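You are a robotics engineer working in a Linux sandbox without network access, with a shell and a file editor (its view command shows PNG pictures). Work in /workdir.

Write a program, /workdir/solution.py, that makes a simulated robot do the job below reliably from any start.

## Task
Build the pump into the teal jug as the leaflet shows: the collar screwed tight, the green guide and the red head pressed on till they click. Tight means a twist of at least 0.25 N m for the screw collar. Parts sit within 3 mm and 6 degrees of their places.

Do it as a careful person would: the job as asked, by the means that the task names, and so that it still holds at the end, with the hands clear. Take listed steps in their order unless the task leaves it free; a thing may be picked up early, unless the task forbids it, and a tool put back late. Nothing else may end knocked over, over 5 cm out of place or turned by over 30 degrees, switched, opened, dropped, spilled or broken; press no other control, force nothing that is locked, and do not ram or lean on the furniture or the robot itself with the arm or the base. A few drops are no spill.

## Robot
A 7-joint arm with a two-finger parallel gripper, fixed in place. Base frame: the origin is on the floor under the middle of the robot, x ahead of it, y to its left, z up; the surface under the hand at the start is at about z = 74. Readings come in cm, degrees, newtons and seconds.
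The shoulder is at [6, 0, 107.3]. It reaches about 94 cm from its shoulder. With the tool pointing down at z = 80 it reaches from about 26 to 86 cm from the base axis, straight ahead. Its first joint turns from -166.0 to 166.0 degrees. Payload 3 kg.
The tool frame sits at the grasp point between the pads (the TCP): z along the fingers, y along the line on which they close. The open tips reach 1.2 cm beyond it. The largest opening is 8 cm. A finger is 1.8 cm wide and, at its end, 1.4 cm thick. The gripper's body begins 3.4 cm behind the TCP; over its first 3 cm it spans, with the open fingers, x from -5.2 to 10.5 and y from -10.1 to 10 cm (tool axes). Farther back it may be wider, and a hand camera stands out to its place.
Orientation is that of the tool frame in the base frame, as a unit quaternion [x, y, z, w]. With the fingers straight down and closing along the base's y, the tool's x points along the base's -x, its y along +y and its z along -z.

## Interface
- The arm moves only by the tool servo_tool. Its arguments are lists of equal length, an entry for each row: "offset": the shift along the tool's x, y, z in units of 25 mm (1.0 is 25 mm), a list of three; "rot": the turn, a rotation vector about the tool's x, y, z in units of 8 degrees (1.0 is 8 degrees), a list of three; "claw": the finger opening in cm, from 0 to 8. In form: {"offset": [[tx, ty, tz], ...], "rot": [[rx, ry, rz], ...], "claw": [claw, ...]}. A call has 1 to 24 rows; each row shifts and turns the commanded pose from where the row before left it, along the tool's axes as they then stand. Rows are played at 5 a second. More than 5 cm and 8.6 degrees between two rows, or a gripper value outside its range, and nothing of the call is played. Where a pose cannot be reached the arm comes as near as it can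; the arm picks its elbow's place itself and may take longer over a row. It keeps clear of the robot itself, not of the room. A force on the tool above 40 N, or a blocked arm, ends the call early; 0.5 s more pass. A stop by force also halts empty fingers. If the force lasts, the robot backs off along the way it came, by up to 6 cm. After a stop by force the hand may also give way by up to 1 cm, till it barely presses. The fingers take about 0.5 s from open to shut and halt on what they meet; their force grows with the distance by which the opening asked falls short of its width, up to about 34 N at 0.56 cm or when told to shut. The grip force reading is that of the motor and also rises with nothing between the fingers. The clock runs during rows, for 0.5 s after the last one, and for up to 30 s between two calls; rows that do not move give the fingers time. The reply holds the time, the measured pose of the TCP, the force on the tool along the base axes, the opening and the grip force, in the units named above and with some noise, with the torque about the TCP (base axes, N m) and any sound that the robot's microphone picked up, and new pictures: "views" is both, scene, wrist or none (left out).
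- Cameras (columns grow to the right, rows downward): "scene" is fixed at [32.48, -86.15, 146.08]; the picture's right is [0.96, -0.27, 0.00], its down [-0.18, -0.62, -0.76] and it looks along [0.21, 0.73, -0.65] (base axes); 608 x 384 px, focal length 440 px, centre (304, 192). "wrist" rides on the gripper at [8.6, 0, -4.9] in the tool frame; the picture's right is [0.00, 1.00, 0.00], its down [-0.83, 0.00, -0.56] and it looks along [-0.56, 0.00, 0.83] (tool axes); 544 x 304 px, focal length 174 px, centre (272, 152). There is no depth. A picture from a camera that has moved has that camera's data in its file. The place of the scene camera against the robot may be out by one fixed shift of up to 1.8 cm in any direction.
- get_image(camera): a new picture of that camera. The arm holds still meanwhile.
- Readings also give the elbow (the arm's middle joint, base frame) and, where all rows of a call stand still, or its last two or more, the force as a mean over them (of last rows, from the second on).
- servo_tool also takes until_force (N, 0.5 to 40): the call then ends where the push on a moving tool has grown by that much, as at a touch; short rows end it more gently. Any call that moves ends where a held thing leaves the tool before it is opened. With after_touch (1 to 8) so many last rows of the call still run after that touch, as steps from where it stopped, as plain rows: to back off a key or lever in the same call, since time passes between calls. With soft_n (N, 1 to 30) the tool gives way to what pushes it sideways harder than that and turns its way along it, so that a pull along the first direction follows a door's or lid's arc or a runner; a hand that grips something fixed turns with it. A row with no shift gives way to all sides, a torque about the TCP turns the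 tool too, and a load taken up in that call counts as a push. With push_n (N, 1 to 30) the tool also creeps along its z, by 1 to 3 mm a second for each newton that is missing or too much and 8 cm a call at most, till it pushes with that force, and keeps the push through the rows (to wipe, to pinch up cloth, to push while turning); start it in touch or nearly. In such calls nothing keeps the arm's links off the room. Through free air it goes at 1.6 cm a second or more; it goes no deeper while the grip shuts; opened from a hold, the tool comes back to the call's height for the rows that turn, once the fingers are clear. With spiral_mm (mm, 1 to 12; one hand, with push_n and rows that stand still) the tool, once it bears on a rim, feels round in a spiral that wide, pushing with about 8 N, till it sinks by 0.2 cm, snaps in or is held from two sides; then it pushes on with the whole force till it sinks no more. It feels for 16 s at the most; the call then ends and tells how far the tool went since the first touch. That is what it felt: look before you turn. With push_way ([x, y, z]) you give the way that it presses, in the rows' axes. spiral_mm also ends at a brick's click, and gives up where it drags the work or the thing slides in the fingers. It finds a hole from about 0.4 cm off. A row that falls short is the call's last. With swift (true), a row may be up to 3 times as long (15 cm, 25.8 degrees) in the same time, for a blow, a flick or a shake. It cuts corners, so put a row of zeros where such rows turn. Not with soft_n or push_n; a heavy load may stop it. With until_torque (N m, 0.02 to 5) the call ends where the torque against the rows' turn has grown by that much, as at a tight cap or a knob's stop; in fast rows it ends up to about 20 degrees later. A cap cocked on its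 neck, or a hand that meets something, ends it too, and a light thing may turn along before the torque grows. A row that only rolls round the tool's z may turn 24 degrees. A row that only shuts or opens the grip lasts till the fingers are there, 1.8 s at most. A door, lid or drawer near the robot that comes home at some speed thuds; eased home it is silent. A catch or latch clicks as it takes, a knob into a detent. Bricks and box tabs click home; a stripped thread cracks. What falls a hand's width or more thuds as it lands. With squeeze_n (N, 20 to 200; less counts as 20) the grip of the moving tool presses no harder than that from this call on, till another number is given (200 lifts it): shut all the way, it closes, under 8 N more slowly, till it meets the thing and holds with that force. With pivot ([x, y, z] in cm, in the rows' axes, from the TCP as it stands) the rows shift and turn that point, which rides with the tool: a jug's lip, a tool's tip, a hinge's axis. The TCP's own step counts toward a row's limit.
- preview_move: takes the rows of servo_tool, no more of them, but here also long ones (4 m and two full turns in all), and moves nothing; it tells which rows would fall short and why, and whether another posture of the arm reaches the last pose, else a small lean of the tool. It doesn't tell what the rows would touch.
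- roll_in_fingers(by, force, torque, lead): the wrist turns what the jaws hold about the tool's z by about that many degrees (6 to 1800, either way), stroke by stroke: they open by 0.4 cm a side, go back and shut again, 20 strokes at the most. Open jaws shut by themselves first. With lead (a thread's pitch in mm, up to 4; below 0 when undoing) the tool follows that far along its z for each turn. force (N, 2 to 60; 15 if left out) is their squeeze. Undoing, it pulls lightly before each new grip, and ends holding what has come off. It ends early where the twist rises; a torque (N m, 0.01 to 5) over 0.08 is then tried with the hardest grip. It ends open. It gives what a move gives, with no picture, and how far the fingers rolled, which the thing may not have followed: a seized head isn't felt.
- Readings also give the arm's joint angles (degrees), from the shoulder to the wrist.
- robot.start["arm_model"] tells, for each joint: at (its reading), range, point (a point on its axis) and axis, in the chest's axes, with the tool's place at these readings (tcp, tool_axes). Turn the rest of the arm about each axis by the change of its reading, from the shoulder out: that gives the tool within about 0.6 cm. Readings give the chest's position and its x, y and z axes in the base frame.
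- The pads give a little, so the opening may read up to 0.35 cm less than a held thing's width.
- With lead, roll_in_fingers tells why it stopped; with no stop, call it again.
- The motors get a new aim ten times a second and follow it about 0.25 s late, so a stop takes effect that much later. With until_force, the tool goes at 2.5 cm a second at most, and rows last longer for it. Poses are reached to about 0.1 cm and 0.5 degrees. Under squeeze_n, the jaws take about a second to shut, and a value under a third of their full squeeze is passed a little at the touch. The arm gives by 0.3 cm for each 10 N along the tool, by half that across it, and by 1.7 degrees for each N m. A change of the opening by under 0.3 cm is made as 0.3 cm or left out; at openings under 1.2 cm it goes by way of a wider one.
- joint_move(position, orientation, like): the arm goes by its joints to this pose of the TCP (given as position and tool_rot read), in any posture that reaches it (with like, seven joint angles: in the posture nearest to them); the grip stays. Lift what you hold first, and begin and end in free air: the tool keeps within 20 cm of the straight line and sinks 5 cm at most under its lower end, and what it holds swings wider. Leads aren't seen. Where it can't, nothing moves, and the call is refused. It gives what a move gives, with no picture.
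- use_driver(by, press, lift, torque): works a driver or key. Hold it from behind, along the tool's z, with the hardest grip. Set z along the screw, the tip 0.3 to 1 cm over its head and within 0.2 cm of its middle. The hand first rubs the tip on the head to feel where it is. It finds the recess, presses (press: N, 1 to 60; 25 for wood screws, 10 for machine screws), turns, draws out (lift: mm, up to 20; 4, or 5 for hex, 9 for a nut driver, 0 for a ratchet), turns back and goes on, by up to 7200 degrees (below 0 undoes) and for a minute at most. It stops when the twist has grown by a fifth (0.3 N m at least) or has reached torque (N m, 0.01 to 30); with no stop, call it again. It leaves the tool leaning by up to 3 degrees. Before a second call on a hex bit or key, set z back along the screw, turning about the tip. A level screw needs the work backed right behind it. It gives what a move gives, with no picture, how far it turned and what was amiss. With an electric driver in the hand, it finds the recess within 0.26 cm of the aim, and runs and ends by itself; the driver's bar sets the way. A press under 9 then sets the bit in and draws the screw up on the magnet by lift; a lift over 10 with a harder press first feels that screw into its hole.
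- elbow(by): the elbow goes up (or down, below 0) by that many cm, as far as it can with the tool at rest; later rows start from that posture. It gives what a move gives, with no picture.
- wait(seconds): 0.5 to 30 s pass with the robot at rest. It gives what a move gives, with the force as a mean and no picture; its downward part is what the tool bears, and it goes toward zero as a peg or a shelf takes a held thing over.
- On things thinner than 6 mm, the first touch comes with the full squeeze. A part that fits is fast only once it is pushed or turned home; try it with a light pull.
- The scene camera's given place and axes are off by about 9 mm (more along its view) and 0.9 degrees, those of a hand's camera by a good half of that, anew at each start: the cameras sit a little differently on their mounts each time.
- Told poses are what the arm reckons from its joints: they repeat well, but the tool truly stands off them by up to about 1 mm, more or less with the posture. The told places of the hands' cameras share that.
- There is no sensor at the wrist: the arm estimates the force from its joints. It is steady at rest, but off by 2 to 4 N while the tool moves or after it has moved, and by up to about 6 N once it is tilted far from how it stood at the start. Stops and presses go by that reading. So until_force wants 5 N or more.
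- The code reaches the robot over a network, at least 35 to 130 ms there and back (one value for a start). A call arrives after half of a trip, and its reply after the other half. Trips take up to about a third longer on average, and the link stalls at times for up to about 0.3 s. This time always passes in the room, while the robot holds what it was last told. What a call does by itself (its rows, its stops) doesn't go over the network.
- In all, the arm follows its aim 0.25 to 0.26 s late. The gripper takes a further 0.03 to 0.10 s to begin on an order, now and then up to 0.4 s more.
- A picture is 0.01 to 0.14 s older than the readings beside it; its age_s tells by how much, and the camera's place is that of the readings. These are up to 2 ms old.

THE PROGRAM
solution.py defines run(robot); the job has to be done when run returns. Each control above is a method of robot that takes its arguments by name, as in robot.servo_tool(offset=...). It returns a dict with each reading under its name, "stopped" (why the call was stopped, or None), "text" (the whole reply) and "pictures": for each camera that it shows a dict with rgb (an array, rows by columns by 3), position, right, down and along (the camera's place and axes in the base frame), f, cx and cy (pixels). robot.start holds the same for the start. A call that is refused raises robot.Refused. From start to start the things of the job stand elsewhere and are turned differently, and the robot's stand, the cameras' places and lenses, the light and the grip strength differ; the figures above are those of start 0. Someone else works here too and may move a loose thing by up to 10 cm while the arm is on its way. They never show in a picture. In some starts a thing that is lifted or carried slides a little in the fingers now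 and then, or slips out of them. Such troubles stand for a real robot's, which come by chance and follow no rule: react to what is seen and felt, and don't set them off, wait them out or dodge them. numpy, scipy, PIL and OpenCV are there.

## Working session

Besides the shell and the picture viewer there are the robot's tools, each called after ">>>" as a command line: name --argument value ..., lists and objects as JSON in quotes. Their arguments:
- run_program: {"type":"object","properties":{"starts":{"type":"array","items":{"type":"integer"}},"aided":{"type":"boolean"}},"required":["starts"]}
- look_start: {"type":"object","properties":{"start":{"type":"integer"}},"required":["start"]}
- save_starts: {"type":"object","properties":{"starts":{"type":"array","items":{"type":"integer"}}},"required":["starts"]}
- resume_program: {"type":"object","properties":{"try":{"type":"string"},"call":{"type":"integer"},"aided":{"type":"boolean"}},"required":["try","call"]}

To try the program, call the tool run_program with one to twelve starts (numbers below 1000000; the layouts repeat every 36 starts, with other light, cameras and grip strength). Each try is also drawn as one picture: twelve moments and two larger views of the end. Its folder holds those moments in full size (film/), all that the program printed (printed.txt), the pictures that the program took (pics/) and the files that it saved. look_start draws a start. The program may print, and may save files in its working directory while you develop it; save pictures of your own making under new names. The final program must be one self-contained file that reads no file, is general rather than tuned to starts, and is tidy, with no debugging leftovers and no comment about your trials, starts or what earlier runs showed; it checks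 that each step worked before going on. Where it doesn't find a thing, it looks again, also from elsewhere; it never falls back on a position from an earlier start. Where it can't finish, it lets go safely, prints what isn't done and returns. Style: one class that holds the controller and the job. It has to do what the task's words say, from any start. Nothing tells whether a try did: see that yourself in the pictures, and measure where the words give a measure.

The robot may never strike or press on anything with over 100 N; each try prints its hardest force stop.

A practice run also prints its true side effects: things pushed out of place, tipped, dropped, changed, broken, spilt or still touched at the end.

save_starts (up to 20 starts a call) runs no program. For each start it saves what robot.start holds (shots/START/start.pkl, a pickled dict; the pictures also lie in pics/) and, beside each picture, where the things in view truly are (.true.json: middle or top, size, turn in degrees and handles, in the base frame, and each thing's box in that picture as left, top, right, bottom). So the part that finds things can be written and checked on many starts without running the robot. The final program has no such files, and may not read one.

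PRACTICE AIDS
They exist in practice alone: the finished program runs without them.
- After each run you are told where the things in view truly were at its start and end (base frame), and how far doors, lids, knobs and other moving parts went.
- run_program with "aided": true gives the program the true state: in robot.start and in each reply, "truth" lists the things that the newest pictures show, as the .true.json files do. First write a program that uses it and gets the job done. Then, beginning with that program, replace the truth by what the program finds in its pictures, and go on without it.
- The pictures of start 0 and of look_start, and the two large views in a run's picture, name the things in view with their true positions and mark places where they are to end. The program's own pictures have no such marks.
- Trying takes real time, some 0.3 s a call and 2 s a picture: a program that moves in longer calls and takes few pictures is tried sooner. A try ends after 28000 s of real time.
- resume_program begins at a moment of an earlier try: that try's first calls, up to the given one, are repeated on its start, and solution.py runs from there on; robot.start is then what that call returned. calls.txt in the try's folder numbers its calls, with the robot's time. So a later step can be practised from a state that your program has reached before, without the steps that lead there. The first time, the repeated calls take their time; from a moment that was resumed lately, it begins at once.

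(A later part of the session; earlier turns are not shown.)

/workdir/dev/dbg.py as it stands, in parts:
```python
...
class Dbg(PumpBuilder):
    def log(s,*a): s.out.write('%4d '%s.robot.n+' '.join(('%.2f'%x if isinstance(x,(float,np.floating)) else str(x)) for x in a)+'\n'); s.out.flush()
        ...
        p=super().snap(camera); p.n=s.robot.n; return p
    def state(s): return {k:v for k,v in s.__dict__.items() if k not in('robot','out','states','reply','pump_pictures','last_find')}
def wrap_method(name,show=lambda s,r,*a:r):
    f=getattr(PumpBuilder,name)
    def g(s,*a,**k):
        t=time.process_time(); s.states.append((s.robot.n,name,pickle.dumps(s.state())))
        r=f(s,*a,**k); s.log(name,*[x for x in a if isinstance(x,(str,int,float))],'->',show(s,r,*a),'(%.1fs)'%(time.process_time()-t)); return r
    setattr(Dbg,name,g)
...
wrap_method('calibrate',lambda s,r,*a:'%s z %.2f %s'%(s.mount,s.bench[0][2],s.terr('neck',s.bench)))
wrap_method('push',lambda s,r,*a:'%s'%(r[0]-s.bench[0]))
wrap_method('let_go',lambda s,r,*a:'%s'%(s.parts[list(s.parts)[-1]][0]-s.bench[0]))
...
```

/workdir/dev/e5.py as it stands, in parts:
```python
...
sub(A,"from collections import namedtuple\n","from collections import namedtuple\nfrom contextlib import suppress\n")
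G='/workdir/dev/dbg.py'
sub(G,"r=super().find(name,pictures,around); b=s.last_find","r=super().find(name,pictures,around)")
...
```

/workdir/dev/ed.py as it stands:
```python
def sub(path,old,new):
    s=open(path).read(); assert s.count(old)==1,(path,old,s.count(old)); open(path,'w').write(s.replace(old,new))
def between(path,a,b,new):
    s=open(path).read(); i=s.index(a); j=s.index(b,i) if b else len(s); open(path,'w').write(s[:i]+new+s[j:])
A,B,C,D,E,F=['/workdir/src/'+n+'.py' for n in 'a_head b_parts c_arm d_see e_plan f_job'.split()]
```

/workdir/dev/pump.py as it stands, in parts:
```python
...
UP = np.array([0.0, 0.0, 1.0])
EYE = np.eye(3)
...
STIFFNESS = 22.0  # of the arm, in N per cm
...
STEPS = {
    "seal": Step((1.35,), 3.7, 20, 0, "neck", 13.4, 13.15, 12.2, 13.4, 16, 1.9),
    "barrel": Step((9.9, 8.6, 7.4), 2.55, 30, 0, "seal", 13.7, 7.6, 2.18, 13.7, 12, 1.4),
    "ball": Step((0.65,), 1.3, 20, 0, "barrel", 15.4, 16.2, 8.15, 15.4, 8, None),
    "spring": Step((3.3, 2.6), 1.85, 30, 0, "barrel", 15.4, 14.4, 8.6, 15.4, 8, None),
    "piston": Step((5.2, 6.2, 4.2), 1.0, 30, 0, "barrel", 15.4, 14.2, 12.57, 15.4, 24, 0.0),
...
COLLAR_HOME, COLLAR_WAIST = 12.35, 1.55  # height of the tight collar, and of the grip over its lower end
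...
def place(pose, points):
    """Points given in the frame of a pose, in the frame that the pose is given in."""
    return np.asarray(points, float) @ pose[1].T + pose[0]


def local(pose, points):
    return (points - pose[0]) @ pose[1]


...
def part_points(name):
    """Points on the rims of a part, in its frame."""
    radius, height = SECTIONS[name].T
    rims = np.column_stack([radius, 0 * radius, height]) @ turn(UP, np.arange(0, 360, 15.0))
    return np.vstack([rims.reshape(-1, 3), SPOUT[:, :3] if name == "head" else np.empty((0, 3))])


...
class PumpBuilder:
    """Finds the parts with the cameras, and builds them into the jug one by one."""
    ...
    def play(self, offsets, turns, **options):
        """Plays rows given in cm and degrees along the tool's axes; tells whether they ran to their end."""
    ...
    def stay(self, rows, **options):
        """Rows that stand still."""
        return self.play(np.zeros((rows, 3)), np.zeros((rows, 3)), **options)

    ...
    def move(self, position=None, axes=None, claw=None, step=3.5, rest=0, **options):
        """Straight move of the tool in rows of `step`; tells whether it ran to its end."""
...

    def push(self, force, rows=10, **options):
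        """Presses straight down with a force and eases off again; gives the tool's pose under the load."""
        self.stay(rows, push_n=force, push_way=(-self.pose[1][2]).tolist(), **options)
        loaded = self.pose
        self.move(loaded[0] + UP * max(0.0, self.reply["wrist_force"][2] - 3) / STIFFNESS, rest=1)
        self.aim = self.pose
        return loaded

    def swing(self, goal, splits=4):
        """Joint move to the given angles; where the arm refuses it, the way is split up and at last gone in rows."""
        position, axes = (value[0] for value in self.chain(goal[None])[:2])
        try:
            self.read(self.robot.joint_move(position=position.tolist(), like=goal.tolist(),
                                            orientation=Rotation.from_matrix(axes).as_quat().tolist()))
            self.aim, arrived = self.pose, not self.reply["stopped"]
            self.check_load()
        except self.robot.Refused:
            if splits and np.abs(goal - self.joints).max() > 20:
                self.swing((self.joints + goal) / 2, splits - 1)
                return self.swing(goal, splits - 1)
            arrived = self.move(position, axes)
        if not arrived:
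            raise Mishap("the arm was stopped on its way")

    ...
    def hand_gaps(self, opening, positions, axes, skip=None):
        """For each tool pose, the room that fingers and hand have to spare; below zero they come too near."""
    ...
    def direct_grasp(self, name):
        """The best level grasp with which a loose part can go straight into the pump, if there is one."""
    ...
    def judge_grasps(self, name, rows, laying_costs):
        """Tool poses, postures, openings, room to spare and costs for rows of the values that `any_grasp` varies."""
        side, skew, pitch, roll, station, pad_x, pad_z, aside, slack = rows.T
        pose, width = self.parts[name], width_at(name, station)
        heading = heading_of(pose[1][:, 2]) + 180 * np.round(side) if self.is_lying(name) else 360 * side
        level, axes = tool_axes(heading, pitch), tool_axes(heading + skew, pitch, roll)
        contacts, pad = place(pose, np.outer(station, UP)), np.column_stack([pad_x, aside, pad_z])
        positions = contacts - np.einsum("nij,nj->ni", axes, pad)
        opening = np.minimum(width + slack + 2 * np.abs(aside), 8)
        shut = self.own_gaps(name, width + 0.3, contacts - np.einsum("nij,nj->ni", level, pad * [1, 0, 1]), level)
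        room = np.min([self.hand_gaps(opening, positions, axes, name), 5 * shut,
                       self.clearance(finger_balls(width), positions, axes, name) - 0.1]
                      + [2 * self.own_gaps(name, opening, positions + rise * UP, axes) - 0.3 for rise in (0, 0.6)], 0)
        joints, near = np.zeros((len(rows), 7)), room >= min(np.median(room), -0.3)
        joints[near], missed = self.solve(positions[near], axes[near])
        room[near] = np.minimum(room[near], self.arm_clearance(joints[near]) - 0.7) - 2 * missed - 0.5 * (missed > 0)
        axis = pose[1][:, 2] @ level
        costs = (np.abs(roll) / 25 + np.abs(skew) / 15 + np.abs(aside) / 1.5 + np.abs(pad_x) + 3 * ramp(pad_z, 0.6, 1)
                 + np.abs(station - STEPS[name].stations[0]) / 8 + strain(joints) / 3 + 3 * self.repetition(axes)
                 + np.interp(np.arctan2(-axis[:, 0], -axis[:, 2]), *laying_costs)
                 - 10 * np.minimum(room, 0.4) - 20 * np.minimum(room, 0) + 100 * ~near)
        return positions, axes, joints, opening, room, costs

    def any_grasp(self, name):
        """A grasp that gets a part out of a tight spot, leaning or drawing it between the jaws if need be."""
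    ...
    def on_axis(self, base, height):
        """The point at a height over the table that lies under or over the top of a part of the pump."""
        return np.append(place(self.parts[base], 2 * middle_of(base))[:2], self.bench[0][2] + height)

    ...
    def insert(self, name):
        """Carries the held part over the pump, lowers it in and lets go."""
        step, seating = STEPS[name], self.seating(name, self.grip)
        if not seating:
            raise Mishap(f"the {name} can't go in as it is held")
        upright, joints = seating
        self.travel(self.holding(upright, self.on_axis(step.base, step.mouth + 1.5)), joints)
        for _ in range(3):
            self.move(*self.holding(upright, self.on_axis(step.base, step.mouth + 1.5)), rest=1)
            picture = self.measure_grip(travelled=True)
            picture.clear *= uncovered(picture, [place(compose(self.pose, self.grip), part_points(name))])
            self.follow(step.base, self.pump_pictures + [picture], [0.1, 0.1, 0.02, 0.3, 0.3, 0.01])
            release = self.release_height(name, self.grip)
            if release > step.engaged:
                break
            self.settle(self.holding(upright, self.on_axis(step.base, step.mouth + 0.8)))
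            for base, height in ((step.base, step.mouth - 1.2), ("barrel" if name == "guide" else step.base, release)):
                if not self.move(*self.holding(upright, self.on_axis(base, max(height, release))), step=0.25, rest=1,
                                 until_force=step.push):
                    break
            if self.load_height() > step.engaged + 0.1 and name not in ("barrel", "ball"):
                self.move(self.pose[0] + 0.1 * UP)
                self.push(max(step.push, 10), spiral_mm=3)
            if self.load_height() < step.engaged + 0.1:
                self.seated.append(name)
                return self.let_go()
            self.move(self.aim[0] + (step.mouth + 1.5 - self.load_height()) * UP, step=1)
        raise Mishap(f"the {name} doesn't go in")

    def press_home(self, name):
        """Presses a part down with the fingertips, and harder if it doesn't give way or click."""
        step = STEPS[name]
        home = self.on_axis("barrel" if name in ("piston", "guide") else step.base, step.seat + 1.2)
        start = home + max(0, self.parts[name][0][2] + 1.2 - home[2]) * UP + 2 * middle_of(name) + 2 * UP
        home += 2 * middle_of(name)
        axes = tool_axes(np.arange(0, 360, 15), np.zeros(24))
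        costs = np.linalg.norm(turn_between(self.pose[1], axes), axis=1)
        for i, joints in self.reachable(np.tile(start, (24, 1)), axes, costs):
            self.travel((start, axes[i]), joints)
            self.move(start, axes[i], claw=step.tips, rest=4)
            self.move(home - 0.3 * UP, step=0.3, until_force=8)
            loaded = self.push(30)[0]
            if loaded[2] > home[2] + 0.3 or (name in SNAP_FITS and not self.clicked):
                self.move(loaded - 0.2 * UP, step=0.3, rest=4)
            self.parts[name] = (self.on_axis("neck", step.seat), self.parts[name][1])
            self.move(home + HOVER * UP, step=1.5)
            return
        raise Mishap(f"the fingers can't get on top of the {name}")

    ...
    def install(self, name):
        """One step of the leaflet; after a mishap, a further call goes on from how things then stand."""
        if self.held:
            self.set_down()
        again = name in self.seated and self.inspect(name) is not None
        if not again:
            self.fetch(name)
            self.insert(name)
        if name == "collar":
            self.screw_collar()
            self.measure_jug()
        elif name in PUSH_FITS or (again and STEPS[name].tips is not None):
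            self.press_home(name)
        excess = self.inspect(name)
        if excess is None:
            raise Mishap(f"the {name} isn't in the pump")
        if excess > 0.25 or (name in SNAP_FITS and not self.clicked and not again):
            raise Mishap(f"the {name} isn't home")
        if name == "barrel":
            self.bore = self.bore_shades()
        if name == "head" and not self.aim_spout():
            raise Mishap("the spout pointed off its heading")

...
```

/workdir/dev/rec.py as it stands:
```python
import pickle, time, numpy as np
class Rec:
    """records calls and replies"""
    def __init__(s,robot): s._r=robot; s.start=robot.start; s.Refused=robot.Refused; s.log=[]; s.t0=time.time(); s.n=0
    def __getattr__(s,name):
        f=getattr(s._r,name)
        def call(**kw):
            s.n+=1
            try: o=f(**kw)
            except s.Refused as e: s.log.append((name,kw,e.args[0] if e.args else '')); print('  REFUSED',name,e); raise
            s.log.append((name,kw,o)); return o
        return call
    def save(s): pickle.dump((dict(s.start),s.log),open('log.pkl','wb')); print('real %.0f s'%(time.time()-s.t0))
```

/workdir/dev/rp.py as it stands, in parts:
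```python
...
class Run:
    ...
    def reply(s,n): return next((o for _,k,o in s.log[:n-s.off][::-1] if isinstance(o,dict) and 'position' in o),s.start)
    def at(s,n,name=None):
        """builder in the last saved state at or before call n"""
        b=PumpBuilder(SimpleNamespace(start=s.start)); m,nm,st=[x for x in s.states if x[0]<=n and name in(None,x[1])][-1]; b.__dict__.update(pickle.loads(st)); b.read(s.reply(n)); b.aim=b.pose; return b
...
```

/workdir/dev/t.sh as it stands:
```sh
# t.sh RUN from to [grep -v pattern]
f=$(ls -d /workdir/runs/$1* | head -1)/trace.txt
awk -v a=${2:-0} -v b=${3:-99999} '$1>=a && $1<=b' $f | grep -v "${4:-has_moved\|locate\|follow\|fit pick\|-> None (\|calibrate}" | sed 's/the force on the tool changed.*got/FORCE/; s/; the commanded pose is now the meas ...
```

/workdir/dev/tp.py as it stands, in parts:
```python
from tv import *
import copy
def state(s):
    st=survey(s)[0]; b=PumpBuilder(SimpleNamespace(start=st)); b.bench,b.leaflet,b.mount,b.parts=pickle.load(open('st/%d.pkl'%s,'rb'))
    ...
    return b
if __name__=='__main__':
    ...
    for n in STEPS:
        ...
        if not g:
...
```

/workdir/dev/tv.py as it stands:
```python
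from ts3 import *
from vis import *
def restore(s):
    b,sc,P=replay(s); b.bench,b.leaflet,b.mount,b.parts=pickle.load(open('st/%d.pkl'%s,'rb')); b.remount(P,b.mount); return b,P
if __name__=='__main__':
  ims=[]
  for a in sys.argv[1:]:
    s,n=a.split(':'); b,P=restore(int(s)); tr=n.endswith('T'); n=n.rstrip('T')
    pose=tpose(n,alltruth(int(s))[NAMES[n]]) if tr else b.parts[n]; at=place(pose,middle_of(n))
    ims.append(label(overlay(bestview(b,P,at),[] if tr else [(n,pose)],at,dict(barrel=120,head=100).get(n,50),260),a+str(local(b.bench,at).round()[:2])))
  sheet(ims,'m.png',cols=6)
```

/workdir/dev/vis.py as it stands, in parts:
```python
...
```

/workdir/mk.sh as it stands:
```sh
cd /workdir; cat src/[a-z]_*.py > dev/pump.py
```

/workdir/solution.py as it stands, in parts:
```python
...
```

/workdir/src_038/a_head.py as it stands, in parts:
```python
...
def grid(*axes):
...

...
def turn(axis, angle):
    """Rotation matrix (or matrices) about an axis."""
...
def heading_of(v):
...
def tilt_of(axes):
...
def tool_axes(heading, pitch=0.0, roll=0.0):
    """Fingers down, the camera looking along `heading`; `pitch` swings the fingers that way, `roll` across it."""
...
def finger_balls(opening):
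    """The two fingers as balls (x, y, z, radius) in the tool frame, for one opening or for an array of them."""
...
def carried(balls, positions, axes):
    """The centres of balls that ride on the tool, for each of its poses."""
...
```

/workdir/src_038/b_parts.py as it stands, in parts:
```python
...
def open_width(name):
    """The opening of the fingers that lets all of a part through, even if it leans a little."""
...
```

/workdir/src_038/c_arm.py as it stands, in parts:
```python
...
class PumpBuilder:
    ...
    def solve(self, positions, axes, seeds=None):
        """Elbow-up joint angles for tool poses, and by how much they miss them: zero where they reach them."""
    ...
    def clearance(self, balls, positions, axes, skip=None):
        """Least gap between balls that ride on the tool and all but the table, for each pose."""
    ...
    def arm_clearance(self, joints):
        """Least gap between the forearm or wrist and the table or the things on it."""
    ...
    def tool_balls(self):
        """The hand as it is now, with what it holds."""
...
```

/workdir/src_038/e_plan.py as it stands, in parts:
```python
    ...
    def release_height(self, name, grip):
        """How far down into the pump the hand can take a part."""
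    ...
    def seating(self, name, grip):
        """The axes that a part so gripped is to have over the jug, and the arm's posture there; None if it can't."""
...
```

```bash
cd /workdir/dev; export OMP_NUM_THREADS=1; cp pump.py pump_old.py; cat > e61.py <<'E'
from ed import *
sub(E,'''        room = np.min([self.hand_gaps(opening, positions, axes, name), 5 * shut,
''','''        top = place(pose, part_points(name))[:, 2].max()
        bite = 1.2 - pad_z + top - contacts[:, 2] - width / 2 * np.abs(axes[:, 2, 1])  # of the higher finger
        room = np.min([self.hand_gaps(opening, positions, axes, name), 5 * shut, 2 * (bite - 0.5),
''')
E
python e61.py; sh ../mk.sh; cat > q25.py <<'E'
from tp import *
import pump_old
def show(b,n,g):
    if not g: return 'NONE'
    top=place(b.parts[n],part_points(n))[:,2].max(); c=place(b.parts[n],g.station*UP); pad=local(g.pose,c)
    return 'room %.2f bite %.2f roll %.0f'%(g.room,1.2-pad[2]+top-c[2]-g.width/2*abs(g.pose[1][2,1]),np.degrees(np.arcsin(g.pose[1][2,1])))
for s in range(36):
    b=state(s); start=dict(b.parts)
    for n in STEPS:
        g=b.direct_grasp(n)
        if not g and n!='barrel':
            now=b.parts; b.parts=dict(start); g=b.any_grasp(n); o=pump_old.PumpBuilder.__new__(pump_old.PumpBuilder); o.__dict__.update(b.__dict__)
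            print(s,n,'| old',show(b,n,o.any_grasp(n)),'| new',show(b,n,g),flush=True); b.parts=now
        b.parts[n]=(b.bench[0]+UP*(COLLAR_HOME if n=='collar' else STEPS[n].seat),EYE); b.seated.append(n)
E
time python q25.py
```

```text
1 ball | old room 0.35 bite 1.09 roll 0 | new room 0.35 bite 1.09 roll 0
4 ring | old room 0.58 bite 0.89 roll 1 | new room 0.63 bite 0.95 roll -0
8 collar | old room 0.06 bite 0.86 roll -6 | new room 0.06 bite 0.86 roll -6
10 guide | old room 0.40 bite 0.99 roll -6 | new room 0.41 bite 1.03 roll -5
12 ball | old NONE | new NONE
17 seal | old NONE | new NONE
22 guide | old room 0.37 bite 0.43 roll 9 | new room 0.06 bite 0.56 roll -12
22 ring | old room 0.27 bite 0.62 roll 0 | new room 0.39 bite 0.80 roll 1
24 ball | old room 0.14 bite 0.90 roll 5 | new room 0.14 bite 0.90 roll 5
24 ring | old room 0.41 bite 1.00 roll 0 | new room 0.42 bite 1.00 roll 0
25 ball | old NONE | new NONE
25 ring | old NONE | new NONE
32 ring | old room 0.07 bite 0.97 roll -0 | new room 0.07 bite 0.97 roll -0Traceback (most recent call last):
  File "/workdir/dev/q25.py", line 8, in <module>
    b=state(s); start=dict(b.parts)
  File "/workdir/dev/tp.py", line 4, in state
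    st=survey(s)[0]; b=PumpBuilder(SimpleNamespace(start=st)); b.bench,b.leaflet,b.mount,b.parts=pickle.load(open('st/%d.pkl'%s,'rb'))
       ~~~~~~^^^
  File "/workdir/dev/tr.py", line 5, in survey
    return pickle.load(open(f[-1],'rb'))
                            ~^^^^
IndexError: list index out of range

real	4m32.426s
user	4m31.030s
sys	0m4.220s
```

```bash
cd /workdir/dev; export OMP_NUM_THREADS=1; cat > q26.py <<'E'
from rp import *
r=Run('039_start116')
b=r.at(83,'shift'); self=b; name='collar'
for k in range(3):
    b.fumbles=[EYE[2]]*k
    g=b.any_grasp('collar')
    if g: print('room %.2f'%g.room,'pad',local(g.pose,place(b.parts['collar'],g.station*UP)),'y',g.pose[1][:,1],g.opening)
b.parts.pop('barrel'); b.parts['collar']=(np.array([64.9,63.9,74]),EYE)
for st in (8.6,9.9,12.4):
  for sign in (1,-1):
    ax=np.array([[0,0,-sign],[0,1,0],[sign,0,0.]]); b.held,b.grip,b.opening='barrel',(np.array([sign*st,0,.75]),ax),2.5
    points = place(self.parts[name], part_points(name)); top = points[points[:, 2] > points[:, 2].max() - 0.1].mean(0)
    G=grid(np.arange(-180, 180, 15), np.arange(-95, 96, 10), np.arange(-45, 46, 15)); axes = tool_axes(*G.T)
    balls = self.tool_balls()
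    bottoms = carried(balls, 0 * axes[:, 0], axes) - np.outer(balls[:, 3], UP); lowest = bottoms[..., 2].argmin(1)
    tips = bottoms[np.arange(len(axes)), lowest]; pointed = lowest == len(HAND) + len(finger_balls(0))
    slant = tilt_of(axes @ self.grip[1])
    axes, tips, slant,G = (v[pointed & (slant < 75)] for v in (axes, tips, slant,G))
    positions = top - 0.75 * UP - tips
    gaps=self.clearance(balls, positions, axes, name); room=self.clearance(HAND, positions, axes); ok=(gaps>.1)&(room>.6)
    j,m=self.solve(positions[ok],axes[ok]); a=self.arm_clearance(j); good=(m==0)&(a>.8)
    print(st,sign,len(axes),ok.sum(),(m==0).sum(),good.sum(),np.column_stack([G[ok][good],slant[ok][good]]).round()[:12].tolist())
E
time python q26.py
```

```text
room 0.15 pad [ 0.25 -0.03  0.65] y [ 0.82 -0.56 -0.13] 6.76843952942745
room 0.06 pad [ 0.04 -0.    0.54] y [ 0.81 -0.57 -0.14] 5.267926774016568
room 0.28 pad [-0.04 -1.14  0.8 ] y [ 0.79 -0.61 -0.  ] 7.845348421583481
8.6 1 600 45 11 0 []
8.6 -1 912 57 10 0 []
9.9 1 720 79 11 1 [[75.0, 65.0, 0.0, 25.0]]
9.9 -1 960 87 11 0 []
12.4 1 1248 207 36 6 [[60.0, 65.0, 15.0, 29.0], [75.0, 65.0, 0.0, 25.0], [90.0, 55.0, -15.0, 38.0], [90.0, 65.0, 0.0, 25.0], [90.0, 85.0, 15.0, 16.0], [105.0, 45.0, -15.0, 47.0]]
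12.4 -1 1248 207 28 1 [[-75.0, -45.0, 15.0, 47.0]]
real	0m15.353s
user	0m15.195s
sys	0m0.239s
```

```bash
cd /workdir/dev; export OMP_NUM_THREADS=1; cat > e62.py <<'E'
from ed import *
between(C,'    def push(self','    def swing(','''    def feel_in(self, force):
        """Presses down with a force while it feels round for the way in, and eases off again."""
        self.stay(10, push_n=force, push_way=(-self.pose[1][2]).tolist(), spiral_mm=3)
        self.move(self.pose[0] + UP * max(0.0, self.reply["wrist_force"][2] - 3) / STIFFNESS, rest=1)
        self.aim = self.pose

''')
sub(F,'self.push(max(step.push, 10), spiral_mm=3)','self.feel_in(max(step.push, 10))')
sub(F,'''    def press_home(self, name):
        """Presses a part down with the fingertips, and harder if it doesn't give way or click."""''','''    def press_home(self, name, force):
        """Presses a part down with the fingertips, slowly and up to a force."""''')
between(F,'            self.move(home - 0.3 * UP, step=0.3, until_force=8)','            self.parts[name] = (self.on_axis("neck", step.seat)','''            self.move(home, step=0.3, until_force=6)
            self.move(home - 2.2 * UP, step=0.15, until_force=force)
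''')
sub(F,'self.press_home(name)','self.press_home(name, 34 if again else 28)')
sub('/workdir/dev/dbg.py',"wrap_method('push',","wrap_method('feel_in')#")
sub('/workdir/dev/dbg.py',"    def state(s):","""    def play(s,o,t,**k):
        r=super().play(o,t,**k)
        if k.get('until_force') in (6,28,34): s.log('  press',k['until_force'],len(o),r,s.pose[0]-s.bench[0],'F',np.array(s.reply['wrist_force']),s.reply.get('heard') or '')
        return r
    def state(s):""")
E
python e62.py; sh ../mk.sh; sed -n '/def press_home/,/def stroke_range/p' pump.py; grep -n "self.push\b\|self.push(" pump.py; python -c "import dbg"; cd ..; printf "import sys\nsys.path.insert(0,'/workdir/dev')\nfrom dbg import run\n" > solution.py
```

```text
    def press_home(self, name, force):
        """Presses a part down with the fingertips, slowly and up to a force."""
        step = STEPS[name]
        home = self.on_axis("barrel" if name in ("piston", "guide") else step.base, step.seat + 1.2)
        start = home + max(0, self.parts[name][0][2] + 1.2 - home[2]) * UP + 2 * middle_of(name) + 2 * UP
        home += 2 * middle_of(name)
        axes = tool_axes(np.arange(0, 360, 15), np.zeros(24))
        costs = np.linalg.norm(turn_between(self.pose[1], axes), axis=1)
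        for i, joints in self.reachable(np.tile(start, (24, 1)), axes, costs):
            self.travel((start, axes[i]), joints)
            self.move(start, axes[i], claw=step.tips, rest=4)
            self.move(home, step=0.3, until_force=6)
            self.move(home - 2.2 * UP, step=0.15, until_force=force)
            self.parts[name] = (self.on_axis("neck", step.seat), self.parts[name][1])
            self.move(home + HOVER * UP, step=1.5)
            return
        raise Mishap(f"the fingers can't get on top of the {name}")

    def stroke_range(self):
```

>>> run_program --starts '[44,58,60,68,40,45,49,50,55,57]' --aided true

```text
start 44: the program ran to its end; ended at 875 s after 522 calls; force stops 0; side effects: none; picture: runs/043_start44/film.png
truly, at the start (base frame, cm): neck seal middle [61.0, 40.0, 74.7], turned 155.0 degrees; pump barrel middle [41.0, 45.7, 75.3], turned 80.0 degrees; valve ball middle [29.5, 58.2, 74.6], turned 104.0 degrees; pump spring middle [30.8, 69.2, 76.0], turned -31.0 degrees; pump piston middle [37.7, 61.3, 77.5], turned 45.0 degrees; dose ring middle [70.5, 52.7, 74.6], turned 140.0 degrees; screw collar middle [66.0, 60.1, 75.0], turned 51.0 degrees; stem guide middle [77.1, 22.6, 74.8], turned -134.0 degrees; pump head middle [67.6, 34.9, 75.2], turned -124.0 degrees
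truly, at the end (base frame, cm): pump barrel middle [54.3, 54.3, 82.8], turned 38.0 degrees; dose ring middle [54.3, 54.2, 91.0], turned 140.0 degrees; screw collar middle [54.3, 54.3, 87.4], turned 124.0 degrees; stem guide middle [54.3, 54.3, 89.5], turned -94.0 degrees; pump head middle [55.6, 52.6, 93.7], turned -51.0 degrees; teal quart jug middle [54.3, 54.3, 81.0], turned -50.0 degrees; pump leaflet middle [81.4, 69.1, 87.3], turned -41.0 degrees
the spring slipped out of the fingers; trying again
the pump is built
real 1205 s
calls 522

start 58: the program ran to its end; ended at 933 s after 555 calls; force stops 0; side effects: none; picture: runs/043_start58/film.png
truly, at the start (base frame, cm): neck seal middle [42.9, 53.7, 74.7], turned -64.0 degrees; pump barrel middle [28.9, 69.0, 75.3], turned 123.0 degrees; pump spring middle [49.7, 47.5, 76.0], turned 40.0 degrees; pump piston middle [21.8, 52.6, 77.5], turned 17.0 degrees; dose ring middle [62.6, 66.2, 74.6], turned 14.0 degrees; screw collar middle [54.3, 33.2, 75.0], turned -140.0 degrees; stem guide middle [73.4, 54.1, 74.8], turned 64.0 degrees; pump head middle [80.2, 28.7, 75.2], turned 25.0 degrees; teal quart jug middle [57.8, 50.8, 81.0], turned -45.0 degrees
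truly, at the end (base frame, cm): dose ring middle [57.9, 50.8, 91.0], turned -100.0 degrees; screw collar middle [57.8, 50.8, 87.4], turned 85.0 degrees; stem guide middle [57.9, 50.8, 89.5], turned -76.0 degrees; pump head middle [59.2, 49.2, 93.7], turned -50.0 degrees; teal quart jug middle [57.8, 50.8, 81.0], turned -50.0 degrees; pump leaflet middle [83.0, 69.5, 87.3], turned -52.0 degrees
the pump is built
real 1309 s
calls 555

start 60: the program ran to its end; ended at 892 s after 530 calls; force stops 0; side effects: none; picture: runs/043_start60/film.png
truly, at the start (base frame, cm): neck seal middle [71.8, 46.7, 74.7], turned -125.0 degrees; pump barrel middle [42.3, 42.9, 75.3], turned -7.0 degrees; valve ball middle [46.7, 45.7, 75.2], turned 161.0 degrees; pump spring middle [64.7, 58.6, 76.0], turned 68.0 degrees; pump piston middle [29.1, 66.5, 77.5], turned -140.0 degrees; dose ring middle [61.4, 54.2, 74.6], turned -45.0 degrees; screw collar middle [66.9, 36.8, 75.0], turned 159.0 degrees; stem guide middle [78.7, 25.5, 74.8], turned 34.0 degrees; pump head middle [56.6, 31.8, 75.2], turned 46.0 degrees; teal quart jug middle [54.3, 47.2, 81.0], turned -45.0 degrees
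truly, at the end (base frame, cm): pump barrel middle [54.3, 47.3, 82.8], turned 32.0 degrees; dose ring middle [54.3, 47.3, 91.0], turned -152.0 degrees; screw collar middle [54.3, 47.2, 87.4], turned 122.0 degrees; stem guide middle [54.3, 47.3, 89.5], turned 75.0 degrees; pump head middle [55.6, 45.7, 93.7], turned -50.0 degrees; teal quart jug middle [54.3, 47.2, 81.0], turned -50.0 degrees; pump leaflet middle [74.8, 67.9, 87.3], turned -48.0 degrees
  REFUSED joint_move it found no way there; nothing moved
the pump is built
real 1207 s
calls 530

start 68: the program ran to its end; ended at 784 s after 499 calls; force stops 0; side effects: none; picture: runs/043_start68/film.png
truly, at the start (base frame, cm): neck seal middle [59.2, 44.4, 74.7], turned 136.0 degrees; pump barrel middle [55.6, 31.8, 75.3], turned 170.0 degrees; valve ball middle [48.4, 26.5, 74.6], turned -144.0 degrees; pump spring middle [45.5, 43.7, 76.0], turned 161.0 degrees; pump piston middle [48.6, 10.1, 77.5], turned 98.0 degrees; dose ring middle [71.5, 2.9, 74.6], turned -167.0 degrees; screw collar middle [58.4, 19.6, 75.0], turned -19.0 degrees; stem guide middle [49.5, -12.1, 74.8], turned 178.0 degrees; pump head middle [43.7, -3.8, 75.2], turned 3.0 degrees; teal quart jug middle [61.8, 5.0, 81.0], turned -90.0 degrees
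truly, at the end (base frame, cm): pump barrel middle [61.9, 5.0, 82.8], turned 87.0 degrees; dose ring middle [61.9, 5.0, 91.0], turned -125.0 degrees; screw collar middle [61.8, 5.0, 87.4], turned 174.0 degrees; stem guide middle [61.9, 5.0, 89.5], turned -142.0 degrees; pump head middle [61.7, 3.0, 93.7], turned -95.0 degrees; teal quart jug middle [61.8, 5.0, 81.0], turned -95.0 degrees; pump leaflet middle [90.0, 15.6, 87.3], turned -96.0 degrees
the pump is built
real 1097 s
calls 499

start 40: the program ran to its end; ended at 781 s after 509 calls; force stops 0; side effects: none; picture: runs/043_start40/film.png
truly, at the start (base frame, cm): neck seal middle [53.7, 27.2, 74.7], turned 96.0 degrees; pump barrel middle [61.7, 45.6, 75.3], turned -179.0 degrees; valve ball middle [65.7, 26.9, 74.6], turned -84.0 degrees; pump spring middle [78.9, 39.4, 76.0], turned 155.0 degrees; pump piston middle [85.3, 12.0, 77.5], turned 22.0 degrees; dose ring middle [85.3, 4.7, 74.6], turned -8.0 degrees; screw collar middle [65.5, 20.5, 75.0], turned -134.0 degrees; stem guide middle [64.7, -4.9, 74.8], turned -3.0 degrees; pump head middle [70.1, -16.2, 75.2], turned -122.0 degrees; teal quart jug middle [71.8, 5.0, 81.0], turned -90.0 degrees
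truly, at the end (base frame, cm): pump barrel middle [71.9, 5.0, 82.8], turned 158.0 degrees; dose ring middle [71.9, 5.0, 91.0], turned -149.0 degrees; screw collar middle [71.8, 5.0, 87.4], turned 59.0 degrees; stem guide middle [71.9, 5.0, 89.5], turned -13.0 degrees; pump head middle [71.6, 3.0, 93.7], turned -95.0 degrees; teal quart jug middle [71.8, 5.0, 81.0], turned -95.0 degrees; pump leaflet middle [101.9, -1.0, 87.3], turned -96.0 degrees
the collar can't go in as it is held; trying again
the pump is built
real 1074 s
calls 509

start 45: the program ran to its end; ended at 748 s after 472 calls; force stops 0; side effects: none; picture: runs/043_start45/film.png
truly, at the start (base frame, cm): neck seal middle [73.4, -6.4, 74.7], turned 32.0 degrees; pump barrel middle [70.9, 11.7, 75.5], turned 141.0 degrees; valve ball middle [46.1, 7.5, 74.6], turned -170.0 degrees; pump spring middle [78.5, 35.1, 76.0], turned -149.0 degrees; pump piston middle [59.6, 33.8, 77.5], turned -113.0 degrees; dose ring middle [65.7, -15.6, 74.6], turned -68.0 degrees; screw collar middle [72.0, -19.8, 75.0], turned 158.0 degrees; stem guide middle [57.6, -15.5, 74.8], turned 15.0 degrees; pump head middle [51.5, 2.7, 75.2], turned 62.0 degrees; teal quart jug middle [61.8, 0.0, 81.0], turned -90.0 degrees
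truly, at the end (base frame, cm): pump barrel middle [61.9, 0.0, 82.8], turned 145.0 degrees; dose ring middle [61.9, 0.0, 91.0], turned -68.0 degrees; screw collar middle [61.8, 0.0, 87.4], turned 19.0 degrees; stem guide middle [61.9, 0.0, 89.5], turned 25.0 degrees; pump head middle [61.6, -2.0, 93.7], turned -96.0 degrees; teal quart jug middle [61.8, 0.0, 81.0], turned -95.0 degrees; pump leaflet middle [93.1, 5.6, 87.3], turned -78.0 degrees
the pump is built
real 1118 s
calls 472

start 49: the program ran to its end; ended at 1200 s after 702 calls; force stops 0; side effects: none; picture: runs/043_start49/film.png
truly, at the start (base frame, cm): neck seal middle [12.6, 51.9, 74.7], turned -83.0 degrees; pump barrel middle [32.1, 72.3, 75.3], turned -68.0 degrees; valve ball middle [49.6, 51.0, 74.6], turned -132.0 degrees; pump spring middle [18.5, 63.5, 76.0], turned 39.0 degrees; pump piston middle [23.5, 64.7, 77.5], turned -102.0 degrees; dose ring middle [50.5, 59.2, 74.6], turned 174.0 degrees; screw collar middle [36.1, 33.4, 75.0], turned 177.0 degrees; stem guide middle [37.4, 43.1, 74.8], turned -152.0 degrees; pump head middle [21.2, 43.5, 75.2], turned 176.0 degrees; teal quart jug middle [36.6, 57.8, 81.0], turned -45.0 degrees
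truly, at the end (base frame, cm): pump barrel middle [36.7, 57.8, 82.8], turned 32.0 degrees; dose ring middle [36.7, 57.8, 91.0], turned -136.0 degrees; screw collar middle [36.6, 57.8, 87.4], turned 61.0 degrees; stem guide middle [36.7, 57.8, 89.5], turned -132.0 degrees; pump head middle [38.0, 56.2, 93.7], turned -50.0 degrees; teal quart jug middle [36.6, 57.8, 81.0], turned -50.0 degrees; pump leaflet middle [62.8, 73.1, 87.3], turned -49.0 degrees
the head slipped out of the fingers; trying again
  REFUSED joint_move it found no way there; nothing moved
  REFUSED joint_move it found no way there; nothing moved
  REFUSED joint_move it found no way there; nothing moved
  REFUSED joint_move it found no way there; nothing moved
the pump is built
real 1476 s
calls 702

start 50: the program ran to its end; ended at 954 s after 596 calls; force stops 0; side effects: none; picture: runs/043_start50/film.png
truly, at the start (base frame, cm): neck seal middle [38.6, 41.7, 74.7], turned 29.0 degrees; pump barrel middle [55.8, 62.0, 75.3], turned -54.0 degrees; valve ball middle [69.4, 43.5, 75.2], turned -75.0 degrees; pump spring middle [36.3, 51.8, 76.0], turned 109.0 degrees; pump piston middle [43.5, 74.7, 77.5], turned 165.0 degrees; dose ring middle [70.4, 37.5, 74.6], turned -19.0 degrees; screw collar middle [51.8, 39.9, 75.0], turned 123.0 degrees; stem guide middle [74.5, 29.8, 74.8], turned 28.0 degrees; pump head middle [59.8, 18.0, 75.2], turned -88.0 degrees
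truly, at the end (base frame, cm): pump barrel middle [61.4, 47.2, 82.8], turned 53.0 degrees; dose ring middle [61.4, 47.2, 91.0], turned -29.0 degrees; screw collar middle [61.4, 47.2, 87.4], turned -112.0 degrees; stem guide middle [61.4, 47.2, 89.5], turned 59.0 degrees; pump head middle [62.7, 45.6, 93.7], turned -50.0 degrees; teal quart jug middle [61.4, 47.2, 81.0], turned -50.0 degrees; pump leaflet middle [73.4, 72.4, 87.3], turned -46.0 degrees
the barrel slipped out of the fingers; trying again
the head slipped out of the fingers; trying again
the pump is built
real 1261 s
calls 596

start 55: the program ran to its end; ended at 777 s after 478 calls; force stops 0; side effects: none; picture: runs/043_start55/film.png
truly, at the start (base frame, cm): neck seal middle [53.5, 10.9, 74.7], turned 168.0 degrees; pump barrel middle [45.2, 26.2, 75.3], turned -89.0 degrees; pump spring middle [57.3, 34.3, 76.0], turned 50.0 degrees; pump piston middle [59.9, 12.8, 77.5], turned 104.0 degrees; dose ring middle [77.1, -6.2, 74.6], turned -10.0 degrees; screw collar middle [49.7, -17.7, 75.0], turned -163.0 degrees; stem guide middle [51.3, -7.2, 74.8], turned -158.0 degrees; pump head middle [69.1, -12.2, 75.2], turned 105.0 degrees; teal quart jug middle [66.8, 0.0, 81.0], turned -90.0 degrees
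truly, at the end (base frame, cm): dose ring middle [66.9, 0.0, 91.0], turned 10.0 degrees; screw collar middle [66.8, 0.0, 87.4], turned 81.0 degrees; stem guide middle [66.8, -0.1, 89.5], turned -136.0 degrees; pump head middle [66.6, -2.1, 93.7], turned -95.0 degrees; teal quart jug middle [66.8, 0.0, 81.0], turned -95.0 degrees; pump leaflet middle [91.5, 2.6, 87.3], turned -85.0 degrees
the pump is built
real 1041 s
calls 478

start 57: the program ran to its end; ended at 883 s after 546 calls; force stops 0; side effects: none; picture: runs/043_start57/film.png
truly, at the start (base frame, cm): neck seal middle [54.6, 52.2, 74.7], turned -117.0 degrees; pump barrel middle [53.6, 34.9, 75.3], turned -84.0 degrees; pump spring middle [78.3, 10.5, 76.0], turned -57.0 degrees; pump piston middle [81.1, 37.1, 77.5], turned -22.0 degrees; dose ring middle [76.4, 3.3, 74.6], turned 155.0 degrees; screw collar middle [50.9, 9.7, 75.0], turned 138.0 degrees; stem guide middle [57.5, -5.1, 74.8], turned 136.0 degrees; pump head middle [78.3, -6.0, 75.2], turned -159.0 degrees
truly, at the end (base frame, cm): dose ring middle [66.8, 14.9, 91.0], turned -165.0 degrees; screw collar middle [66.8, 15.0, 87.4], turned -117.0 degrees; stem guide middle [66.8, 14.9, 89.5], turned 75.0 degrees; pump head middle [66.6, 12.9, 93.7], turned -95.0 degrees; teal quart jug middle [66.8, 15.0, 81.0], turned -95.0 degrees; pump leaflet middle [96.4, 22.0, 87.3], turned -88.0 degrees
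the spring slipped out of the fingers; trying again
the guide slipped out of the fingers; trying again
the pump is built
real 1158 s
calls 546
```

```bash
cd /workdir/dev; cat ../solution.py; for s in 44 58 60 68 40 45 49 50 55 57; do awk -v s=$s '/press (28|34)/{l=$0} /press_home/{print $3, s, l}' ../runs/043_start$s/trace.txt; done | sed 's/  */ /g' | sort | cut -c1-100; echo; sh t.sh 043_start40 240 330 | grep -i "collar" | cut -c1-150; grep -h "stroke .*->" ../runs/043_*/trace.txt | awk '$6>0.3{print $6}' | tr '\n' ' '
```

```text
import sys
sys.path.insert(0,'/workdir/dev')
from dbg import run
barrel 40 144 press 28 15 False [ 0.15 -0.01 16.54] F [-1.4 -0.9 4.1] 
barrel 44 146 press 28 15 False [ 0.14 0.09 16.62] F [-1.6 0.6 4. ] 
barrel 45 109 press 28 15 False [ 0.11 -0.02 16.6 ] F [-1.1 -0.3 5.3] 
barrel 49 137 press 28 15 False [-0.01 0.09 16.6 ] F [-1.7 -0.2 2.6] 
barrel 50 216 press 28 15 False [ 0.13 -0.02 16.61] F [-1. -2.2 3.9] 
barrel 55 109 press 28 15 False [ 0.14 -0.04 16.57] F [-0.4 -0.3 3.5] 
barrel 57 135 press 28 15 False [ 0.11 -0.06 16.57] F [-3.9 -1.6 7.8] 
barrel 58 160 press 28 15 False [ 0.05 0.1 16.59] F [0.9 1. 2.3] 
barrel 60 136 press 28 15 False [ 0.05 0.02 16.59] F [-2.2 0.5 4.1] 
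barrel 68 124 press 28 15 False [ 0.21 0.04 16.58] F [0.1 0. 4.2] 
guide 40 426 press 28 15 False [-0.04 -0.01 17.57] F [-2.4 -2.5 5.7] snap
guide 44 441 press 28 17 False [ 0.01 -0.01 17.63] F [-1.3 -0.3 3.4] snap
guide 45 388 press 28 16 False [-0.09 0.01 17.6 ] F [-0.1 1.1 2.8] snap
guide 49 399 press 28 16 False [ 0.03 -0.07 17.62] F [-2.7 -3.3 4.9] snap
guide 50 497 press 28 16 False [ 0.03 -0.14 17.6 ] F [-4.9 -2.8 5.2] snap
guide 55 393 press 28 16 False [-0.01 -0.12 17.59] F [-2.6 -0.4 5.7] snap
guide 57 465 press 28 15 False [ 0.02 -0.06 17.57] F [-3.2 -0.7 5. ] snap
guide 58 445 press 28 16 False [ 0.16 -0.04 17.62] F [0.5 0.1 3.2] snap
guide 60 432 press 28 15 False [ 0.09 -0.05 17.61] F [ 0.2 -0.5 4. ] snap
guide 68 382 press 28 15 False [ 0.08 0.04 17.61] F [-1.6 0.2 4.2] snap
head 40 501 press 28 19 False [ 0.22 0.08 22.09] F [ 0.9 -2. 2.5] snap
head 44 514 press 28 20 False [ 0.11 0.06 22.17] F [-0.3 0.2 2.2] snap
head 45 464 press 28 19 False [ 0.14 0.19 22.15] F [-1.3 -0.2 5.6] snap
head 49 694 press 28 20 False [-0.02 0.1 22.14] F [-0.5 2. 1.4] snap
head 50 588 press 28 20 False [ 0.14 0.1 22.11] F [-2.1 -2.4 4.1] snap
head 55 470 press 28 19 False [ 0.22 -0. 22.13] F [ 0.7 -0.5 3.4] snap
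head 57 538 press 28 19 False [-0.02 -0.12 22.11] F [-1.8 -0.2 3.1] snap
head 58 547 press 28 20 False [ 0.15 0.14 22.12] F [1.8 1.4 3.3] snap
head 60 522 press 28 20 False [ 0.04 0.14 22.13] F [-0.8 0.9 6.3] snap
head 68 491 press 28 20 False [ 0.18 0.02 22.15] F [-0.6 -0.2 4.2] snap
piston 40 246 press 28 15 False [ 0.2 0.04 20.74] F [ 1.1 -1.3 5.4] 
piston 44 262 press 28 22 False [ 0.16 0.09 20.87] F [-0.3 1.2 4.3] 
piston 45 211 press 28 21 False [ 0.28 -0.01 20.84] F [-0.1 0.9 4.1] 
piston 49 239 press 28 19 False [ 0.06 0.14 20.82] F [-2.3 -0.2 1.5] 
piston 50 316 press 28 18 False [ 0.17 0.2 20.82] F [-1.4 -1.5 4.1] 
piston 55 211 press 28 20 False [ 0.23 -0. 20.83] F [-1.7 0.2 1.5] 
piston 57 288 press 28 15 False [ 0.11 -0. 20.77] F [-1.7 0.4 4.9] 
piston 58 261 press 28 19 False [ 0.25 0.08 20.82] F [0.9 2. 3.2] 
piston 60 251 press 28 21 False [ 0.3 0.22 20.89] F [-1.8 0.6 6.8] 
piston 68 225 press 28 18 False [ 0.18 0.08 20.84] F [1. 1.4 2.7] 
seal 40 89 press 28 21 False [ 0.06 -0.03 14.88] F [-0.8 -1.9 4.6] 
seal 44 106 press 28 21 False [-0.01 -0.02 14.95] F [-2.3 -1.4 4.8] 
seal 45 68 press 28 21 False [ 0.06 0.09 14.94] F [0.5 1.2 3.3] 
seal 49 67 press 28 21 False [-0.01 -0.04 14.94] F [-2.5 -1.2 2.9] 
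seal 50 118 press 28 21 False [ 0.04 0.06 14.91] F [-3.4 -2.4 5.5] 
seal 55 68 press 28 20 False [-0.02 -0.04 14.92] F [-1.6 -0.4 1.6] 
seal 57 96 press 28 21 False [ 0.02 0.04 14.89] F [-2.9 -0.9 5.2] 
seal 58 120 press 28 22 False [ 0.12 0. 14.96] F [0.9 1.5 4.3] 
seal 60 95 press 28 22 False [ 0.05 0.06 14.94] F [-0.2 0.5 4.9] 
seal 68 84 press 28 21 False [-0.02 0.08 14.93] F [-4.8 -0.6 10.4] 

 259 find collar 2 True (([-6.28, 15.41, 1. ]), 'err [-0.02 -0.06 0.03] tilt 0.0/0')
 259 direct_grasp collar -> room 2.28 op 6.0 st 1.4 h 50 tilt 35 j [ 26. 60. -3. 71. -12. 82. -21.]
 266 fit measure_grip collar 1 share 0.72 d [ 0.08 -0.02 -0.01] [-0.01 0.04 -0.01] err [-0.03 0.1 0.02] tilt 0.1/0
 267 pick collar -> (True, 4.68)
 280 find collar 2 True (([-11.06, 20.99, 1. ]), 'err [-0.1 0.02 0.03] tilt 0.0/0')
 280 direct_grasp collar -> room 2.24 op 6.0 st 1.4 h 60 tilt 35 j [ 33. 54. -4. 81. -14. 76. -23.]
 287 fit measure_grip collar 1 share 0.71 d [ 0.02 -0.01 -0.01] [-0.01 0.03 -0.02] err [0.02 0.04 0.02] tilt 0.2/0
 288 pick collar -> (True, 4.59)
 293 fit measure_grip collar 1 share 0.85 d [ 0.03 0. -0.05] [-0.01 -0.34 -0. ] err [-0.03 0.09 0.03] tilt 0.2/0
0.53 1.02 0.72 0.50 1.15 0.82 0.59 0.91 0.61 0.77 
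```

```bash
cd /workdir/dev; export OMP_NUM_THREADS=1; cat > q27.py <<'E'
from rp import *
for tag in ('043_start40','039_start116'):
  r=Run(tag)
  for n,nm,st in r.states:
    if nm=='insert' and pickle.loads(st)['held']=='collar':
        self=r.at(n,'insert'); name='collar'; grip=self.grip
        step, release = STEPS[name], self.release_height(name, grip)
        H=np.arange(0,360,5); upright=turn(UP,H); axes = upright @ grip[1].T
        positions = self.parts["neck"][0] + (release + 0.2) * UP - axes @ grip[0]
        gaps = self.hand_gaps(open_width(name), positions, axes)
        j,m=self.solve(positions,axes); a=self.arm_clearance(j)
        m2=[self.solve(positions+(step.mouth+h-release)*UP,axes,j)[1] for h in (1.5,6)]
        print(tag,n,'release',release,grip[0],bool(self.seating(name,grip)))
        for i in np.flatnonzero((m==0)&(gaps>-0.3)&(m2[0]<1)&(m2[1]<1)): print('   h %.0f gap %.2f arm %.2f up %.2f %.2f'%(heading_of(axes[i][:,1])-90,gaps[i],a[i],m2[0][i],m2[1][i]),j[i].round())
E
python q27.py | awk 'NR<4 || /start/ || NR%4==0' | head -50
```

```text
043_start40 267 release 13.0 [-1.03 -0.02  1.61] False
   h 50 gap -0.11 arm 8.81 up 0.00 0.00 [ 14.  50.  -4.  69. -18.  89. -35.]
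   h 55 gap -0.10 arm 8.87 up 0.00 0.00 [ 15.  48.  -5.  73. -20.  86. -38.]
   h 60 gap -0.09 arm 9.29 up 0.00 0.00 [ 15.  46.  -5.  76. -22.  83. -41.]
   h 80 gap -0.06 arm 8.38 up 0.00 0.00 [ 18.  40.  -7.  89. -30.  69. -52.]
   h -260 gap -0.04 arm 8.81 up 0.00 0.00 [ 19.  34.  -8. 100. -38.  54. -63.]
   h -240 gap -0.03 arm 8.63 up 0.00 0.00 [ 19.  30. -11. 109. -47.  39. -73.]
   h -220 gap -0.02 arm 7.99 up 0.00 0.00 [ 22.  28. -18. 115. -53.  22. -85.]
   h -200 gap -0.02 arm 10.85 up 0.00 0.00 [  40.   32.  -36.  123.  -13.   -1. -134.]
   h -180 gap -0.03 arm 11.90 up 0.00 0.00 [  13.   28.   -8.  125.    1.   -8. -174.]
   h -160 gap -0.05 arm 11.53 up 0.00 0.00 [ -23.   30.   26.  125.   -2.   -5. -201.]
   h -120 gap -0.10 arm 8.25 up 0.00 0.00 [-11.  29.  12. 112.  51.  32.  77.]
   h -100 gap -0.13 arm 9.11 up 0.00 0.00 [-11.  32.   9. 104.  42.  48.  67.]
   h -80 gap -0.16 arm 9.90 up 0.00 0.00 [-10.  37.   7.  94.  34.  63.  57.]
   h -60 gap -0.17 arm 10.66 up 0.00 0.00 [-8. 43.  6. 82. 26. 77. 46.]
   h -40 gap -0.18 arm 11.36 up 0.00 0.00 [-5. 50.  4. 68. 18. 90. 34.]
   h -20 gap -0.18 arm 11.92 up 0.00 0.00 [ -1.  57.   2.  56.  10. 101.  20.]
   h -0 gap -0.17 arm 12.21 up 0.00 0.54 [  3.  61.   0.  48.   2. 106.   4.]
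   h 20 gap -0.15 arm 11.10 up 0.00 0.13 [  8.  59.  -2.  51.  -7. 104. -13.]
   h 40 gap -0.12 arm 9.56 up 0.00 0.00 [ 12.  53.  -3.  63. -15.  95. -28.]
043_start40 288 release 13.0 [-0.89 -0.01  1.73] True
   h 65 gap 0.06 arm 9.23 up 0.00 0.00 [ 16.  45.  -5.  79. -24.  80. -44.]
   h 85 gap 0.09 arm 8.20 up 0.00 0.00 [ 18.  38.  -7.  92. -32.  66. -55.]
   h -255 gap 0.11 arm 9.15 up 0.00 0.00 [ 19.  33.  -9. 103. -40.  51. -65.]
   h -235 gap 0.13 arm 8.46 up 0.00 0.00 [ 19.  29. -12. 111. -49.  35. -76.]
   h -215 gap 0.13 arm 8.63 up 0.00 0.00 [ 25.  28. -22. 117. -51.  16. -90.]
   h -195 gap 0.13 arm 11.43 up 0.00 0.00 [  35.   31.  -31.  125.   -7.   -3. -146.]
   h -175 gap 0.11 arm 12.02 up 0.00 0.00 [   3.   27.    1.  126.   -0.   -8. -181.]
   h -155 gap 0.09 arm 11.54 up 0.00 0.34 [ -31.   32.   33.  124.   -8.   -3. -203.]
   h -115 gap 0.04 arm 8.53 up 0.00 0.00 [-11.  29.  11. 111.  48.  36.  75.]
   h -95 gap 0.01 arm 9.37 up 0.00 0.00 [-10.  33.   9. 102.  40.  51.  65.]
   h -75 gap -0.01 arm 10.15 up 0.00 0.00 [-9. 38.  7. 91. 31. 66. 55.]
   h -55 gap -0.03 arm 10.90 up 0.00 0.00 [-7. 45.  5. 78. 23. 80. 43.]
   h -35 gap -0.03 arm 11.57 up 0.00 0.00 [-4. 52.  4. 65. 16. 93. 31.]
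   h -15 gap -0.03 arm 12.08 up 0.00 0.00 [  0.  58.   2.  53.   8. 102.  16.]
   h 5 gap -0.01 arm 12.22 up 0.00 0.62 [  4.  61.  -0.  47.  -0. 106.  -0.]
   h 25 gap 0.01 arm 10.78 up 0.00 0.00 [  9.  58.  -2.  53.  -8. 102. -17.]
   h 45 gap 0.04 arm 9.26 up 0.00 0.00 [ 13.  51.  -4.  66. -16.  92. -32.]
039_start116 318 release 13.0 [-1.06  0.04  1.73] False
   h -250 gap -0.07 arm 8.67 up 0.00 0.25 [ 59.  63.  -6.  46. -22.  92. -51.]
   h -230 gap -0.09 arm 8.40 up 0.00 0.00 [ 61.  51.  -8.  70. -29.  72. -62.]
   h -210 gap -0.11 arm 8.87 up 0.00 0.00 [ 63.  43. -10.  85. -35.  55. -73.]
   h -190 gap -0.12 arm 7.87 up 0.00 0.00 [ 63.  39. -13.  95. -41.  38. -85.]
   h -170 gap -0.12 arm 9.43 up 0.00 0.00 [  66.   37.  -19.  103.  -39.   19. -103.]
   h -150 gap -0.11 arm 11.22 up 0.00 0.00 [  67.   37.  -21.  109.  -15.    3. -142.]
   h -130 gap -0.10 arm 11.96 up 0.00 0.00 [  46.   35.    2.  110.    1.   -1. -183.]
   h -110 gap -0.08 arm 11.53 up 0.00 0.00 [  19.   40.   30.  109.  -10.    5. -203.]
   h -75 gap -0.05 arm 7.89 up 0.00 0.00 [34. 38. 13. 96. 41. 36. 86.]
   h -55 gap -0.03 arm 8.75 up 0.00 0.00 [34. 43. 10. 86. 36. 53. 74.]
   h -35 gap -0.01 arm 9.59 up 0.00 0.00 [35. 50.  8. 72. 30. 71. 63.]
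```

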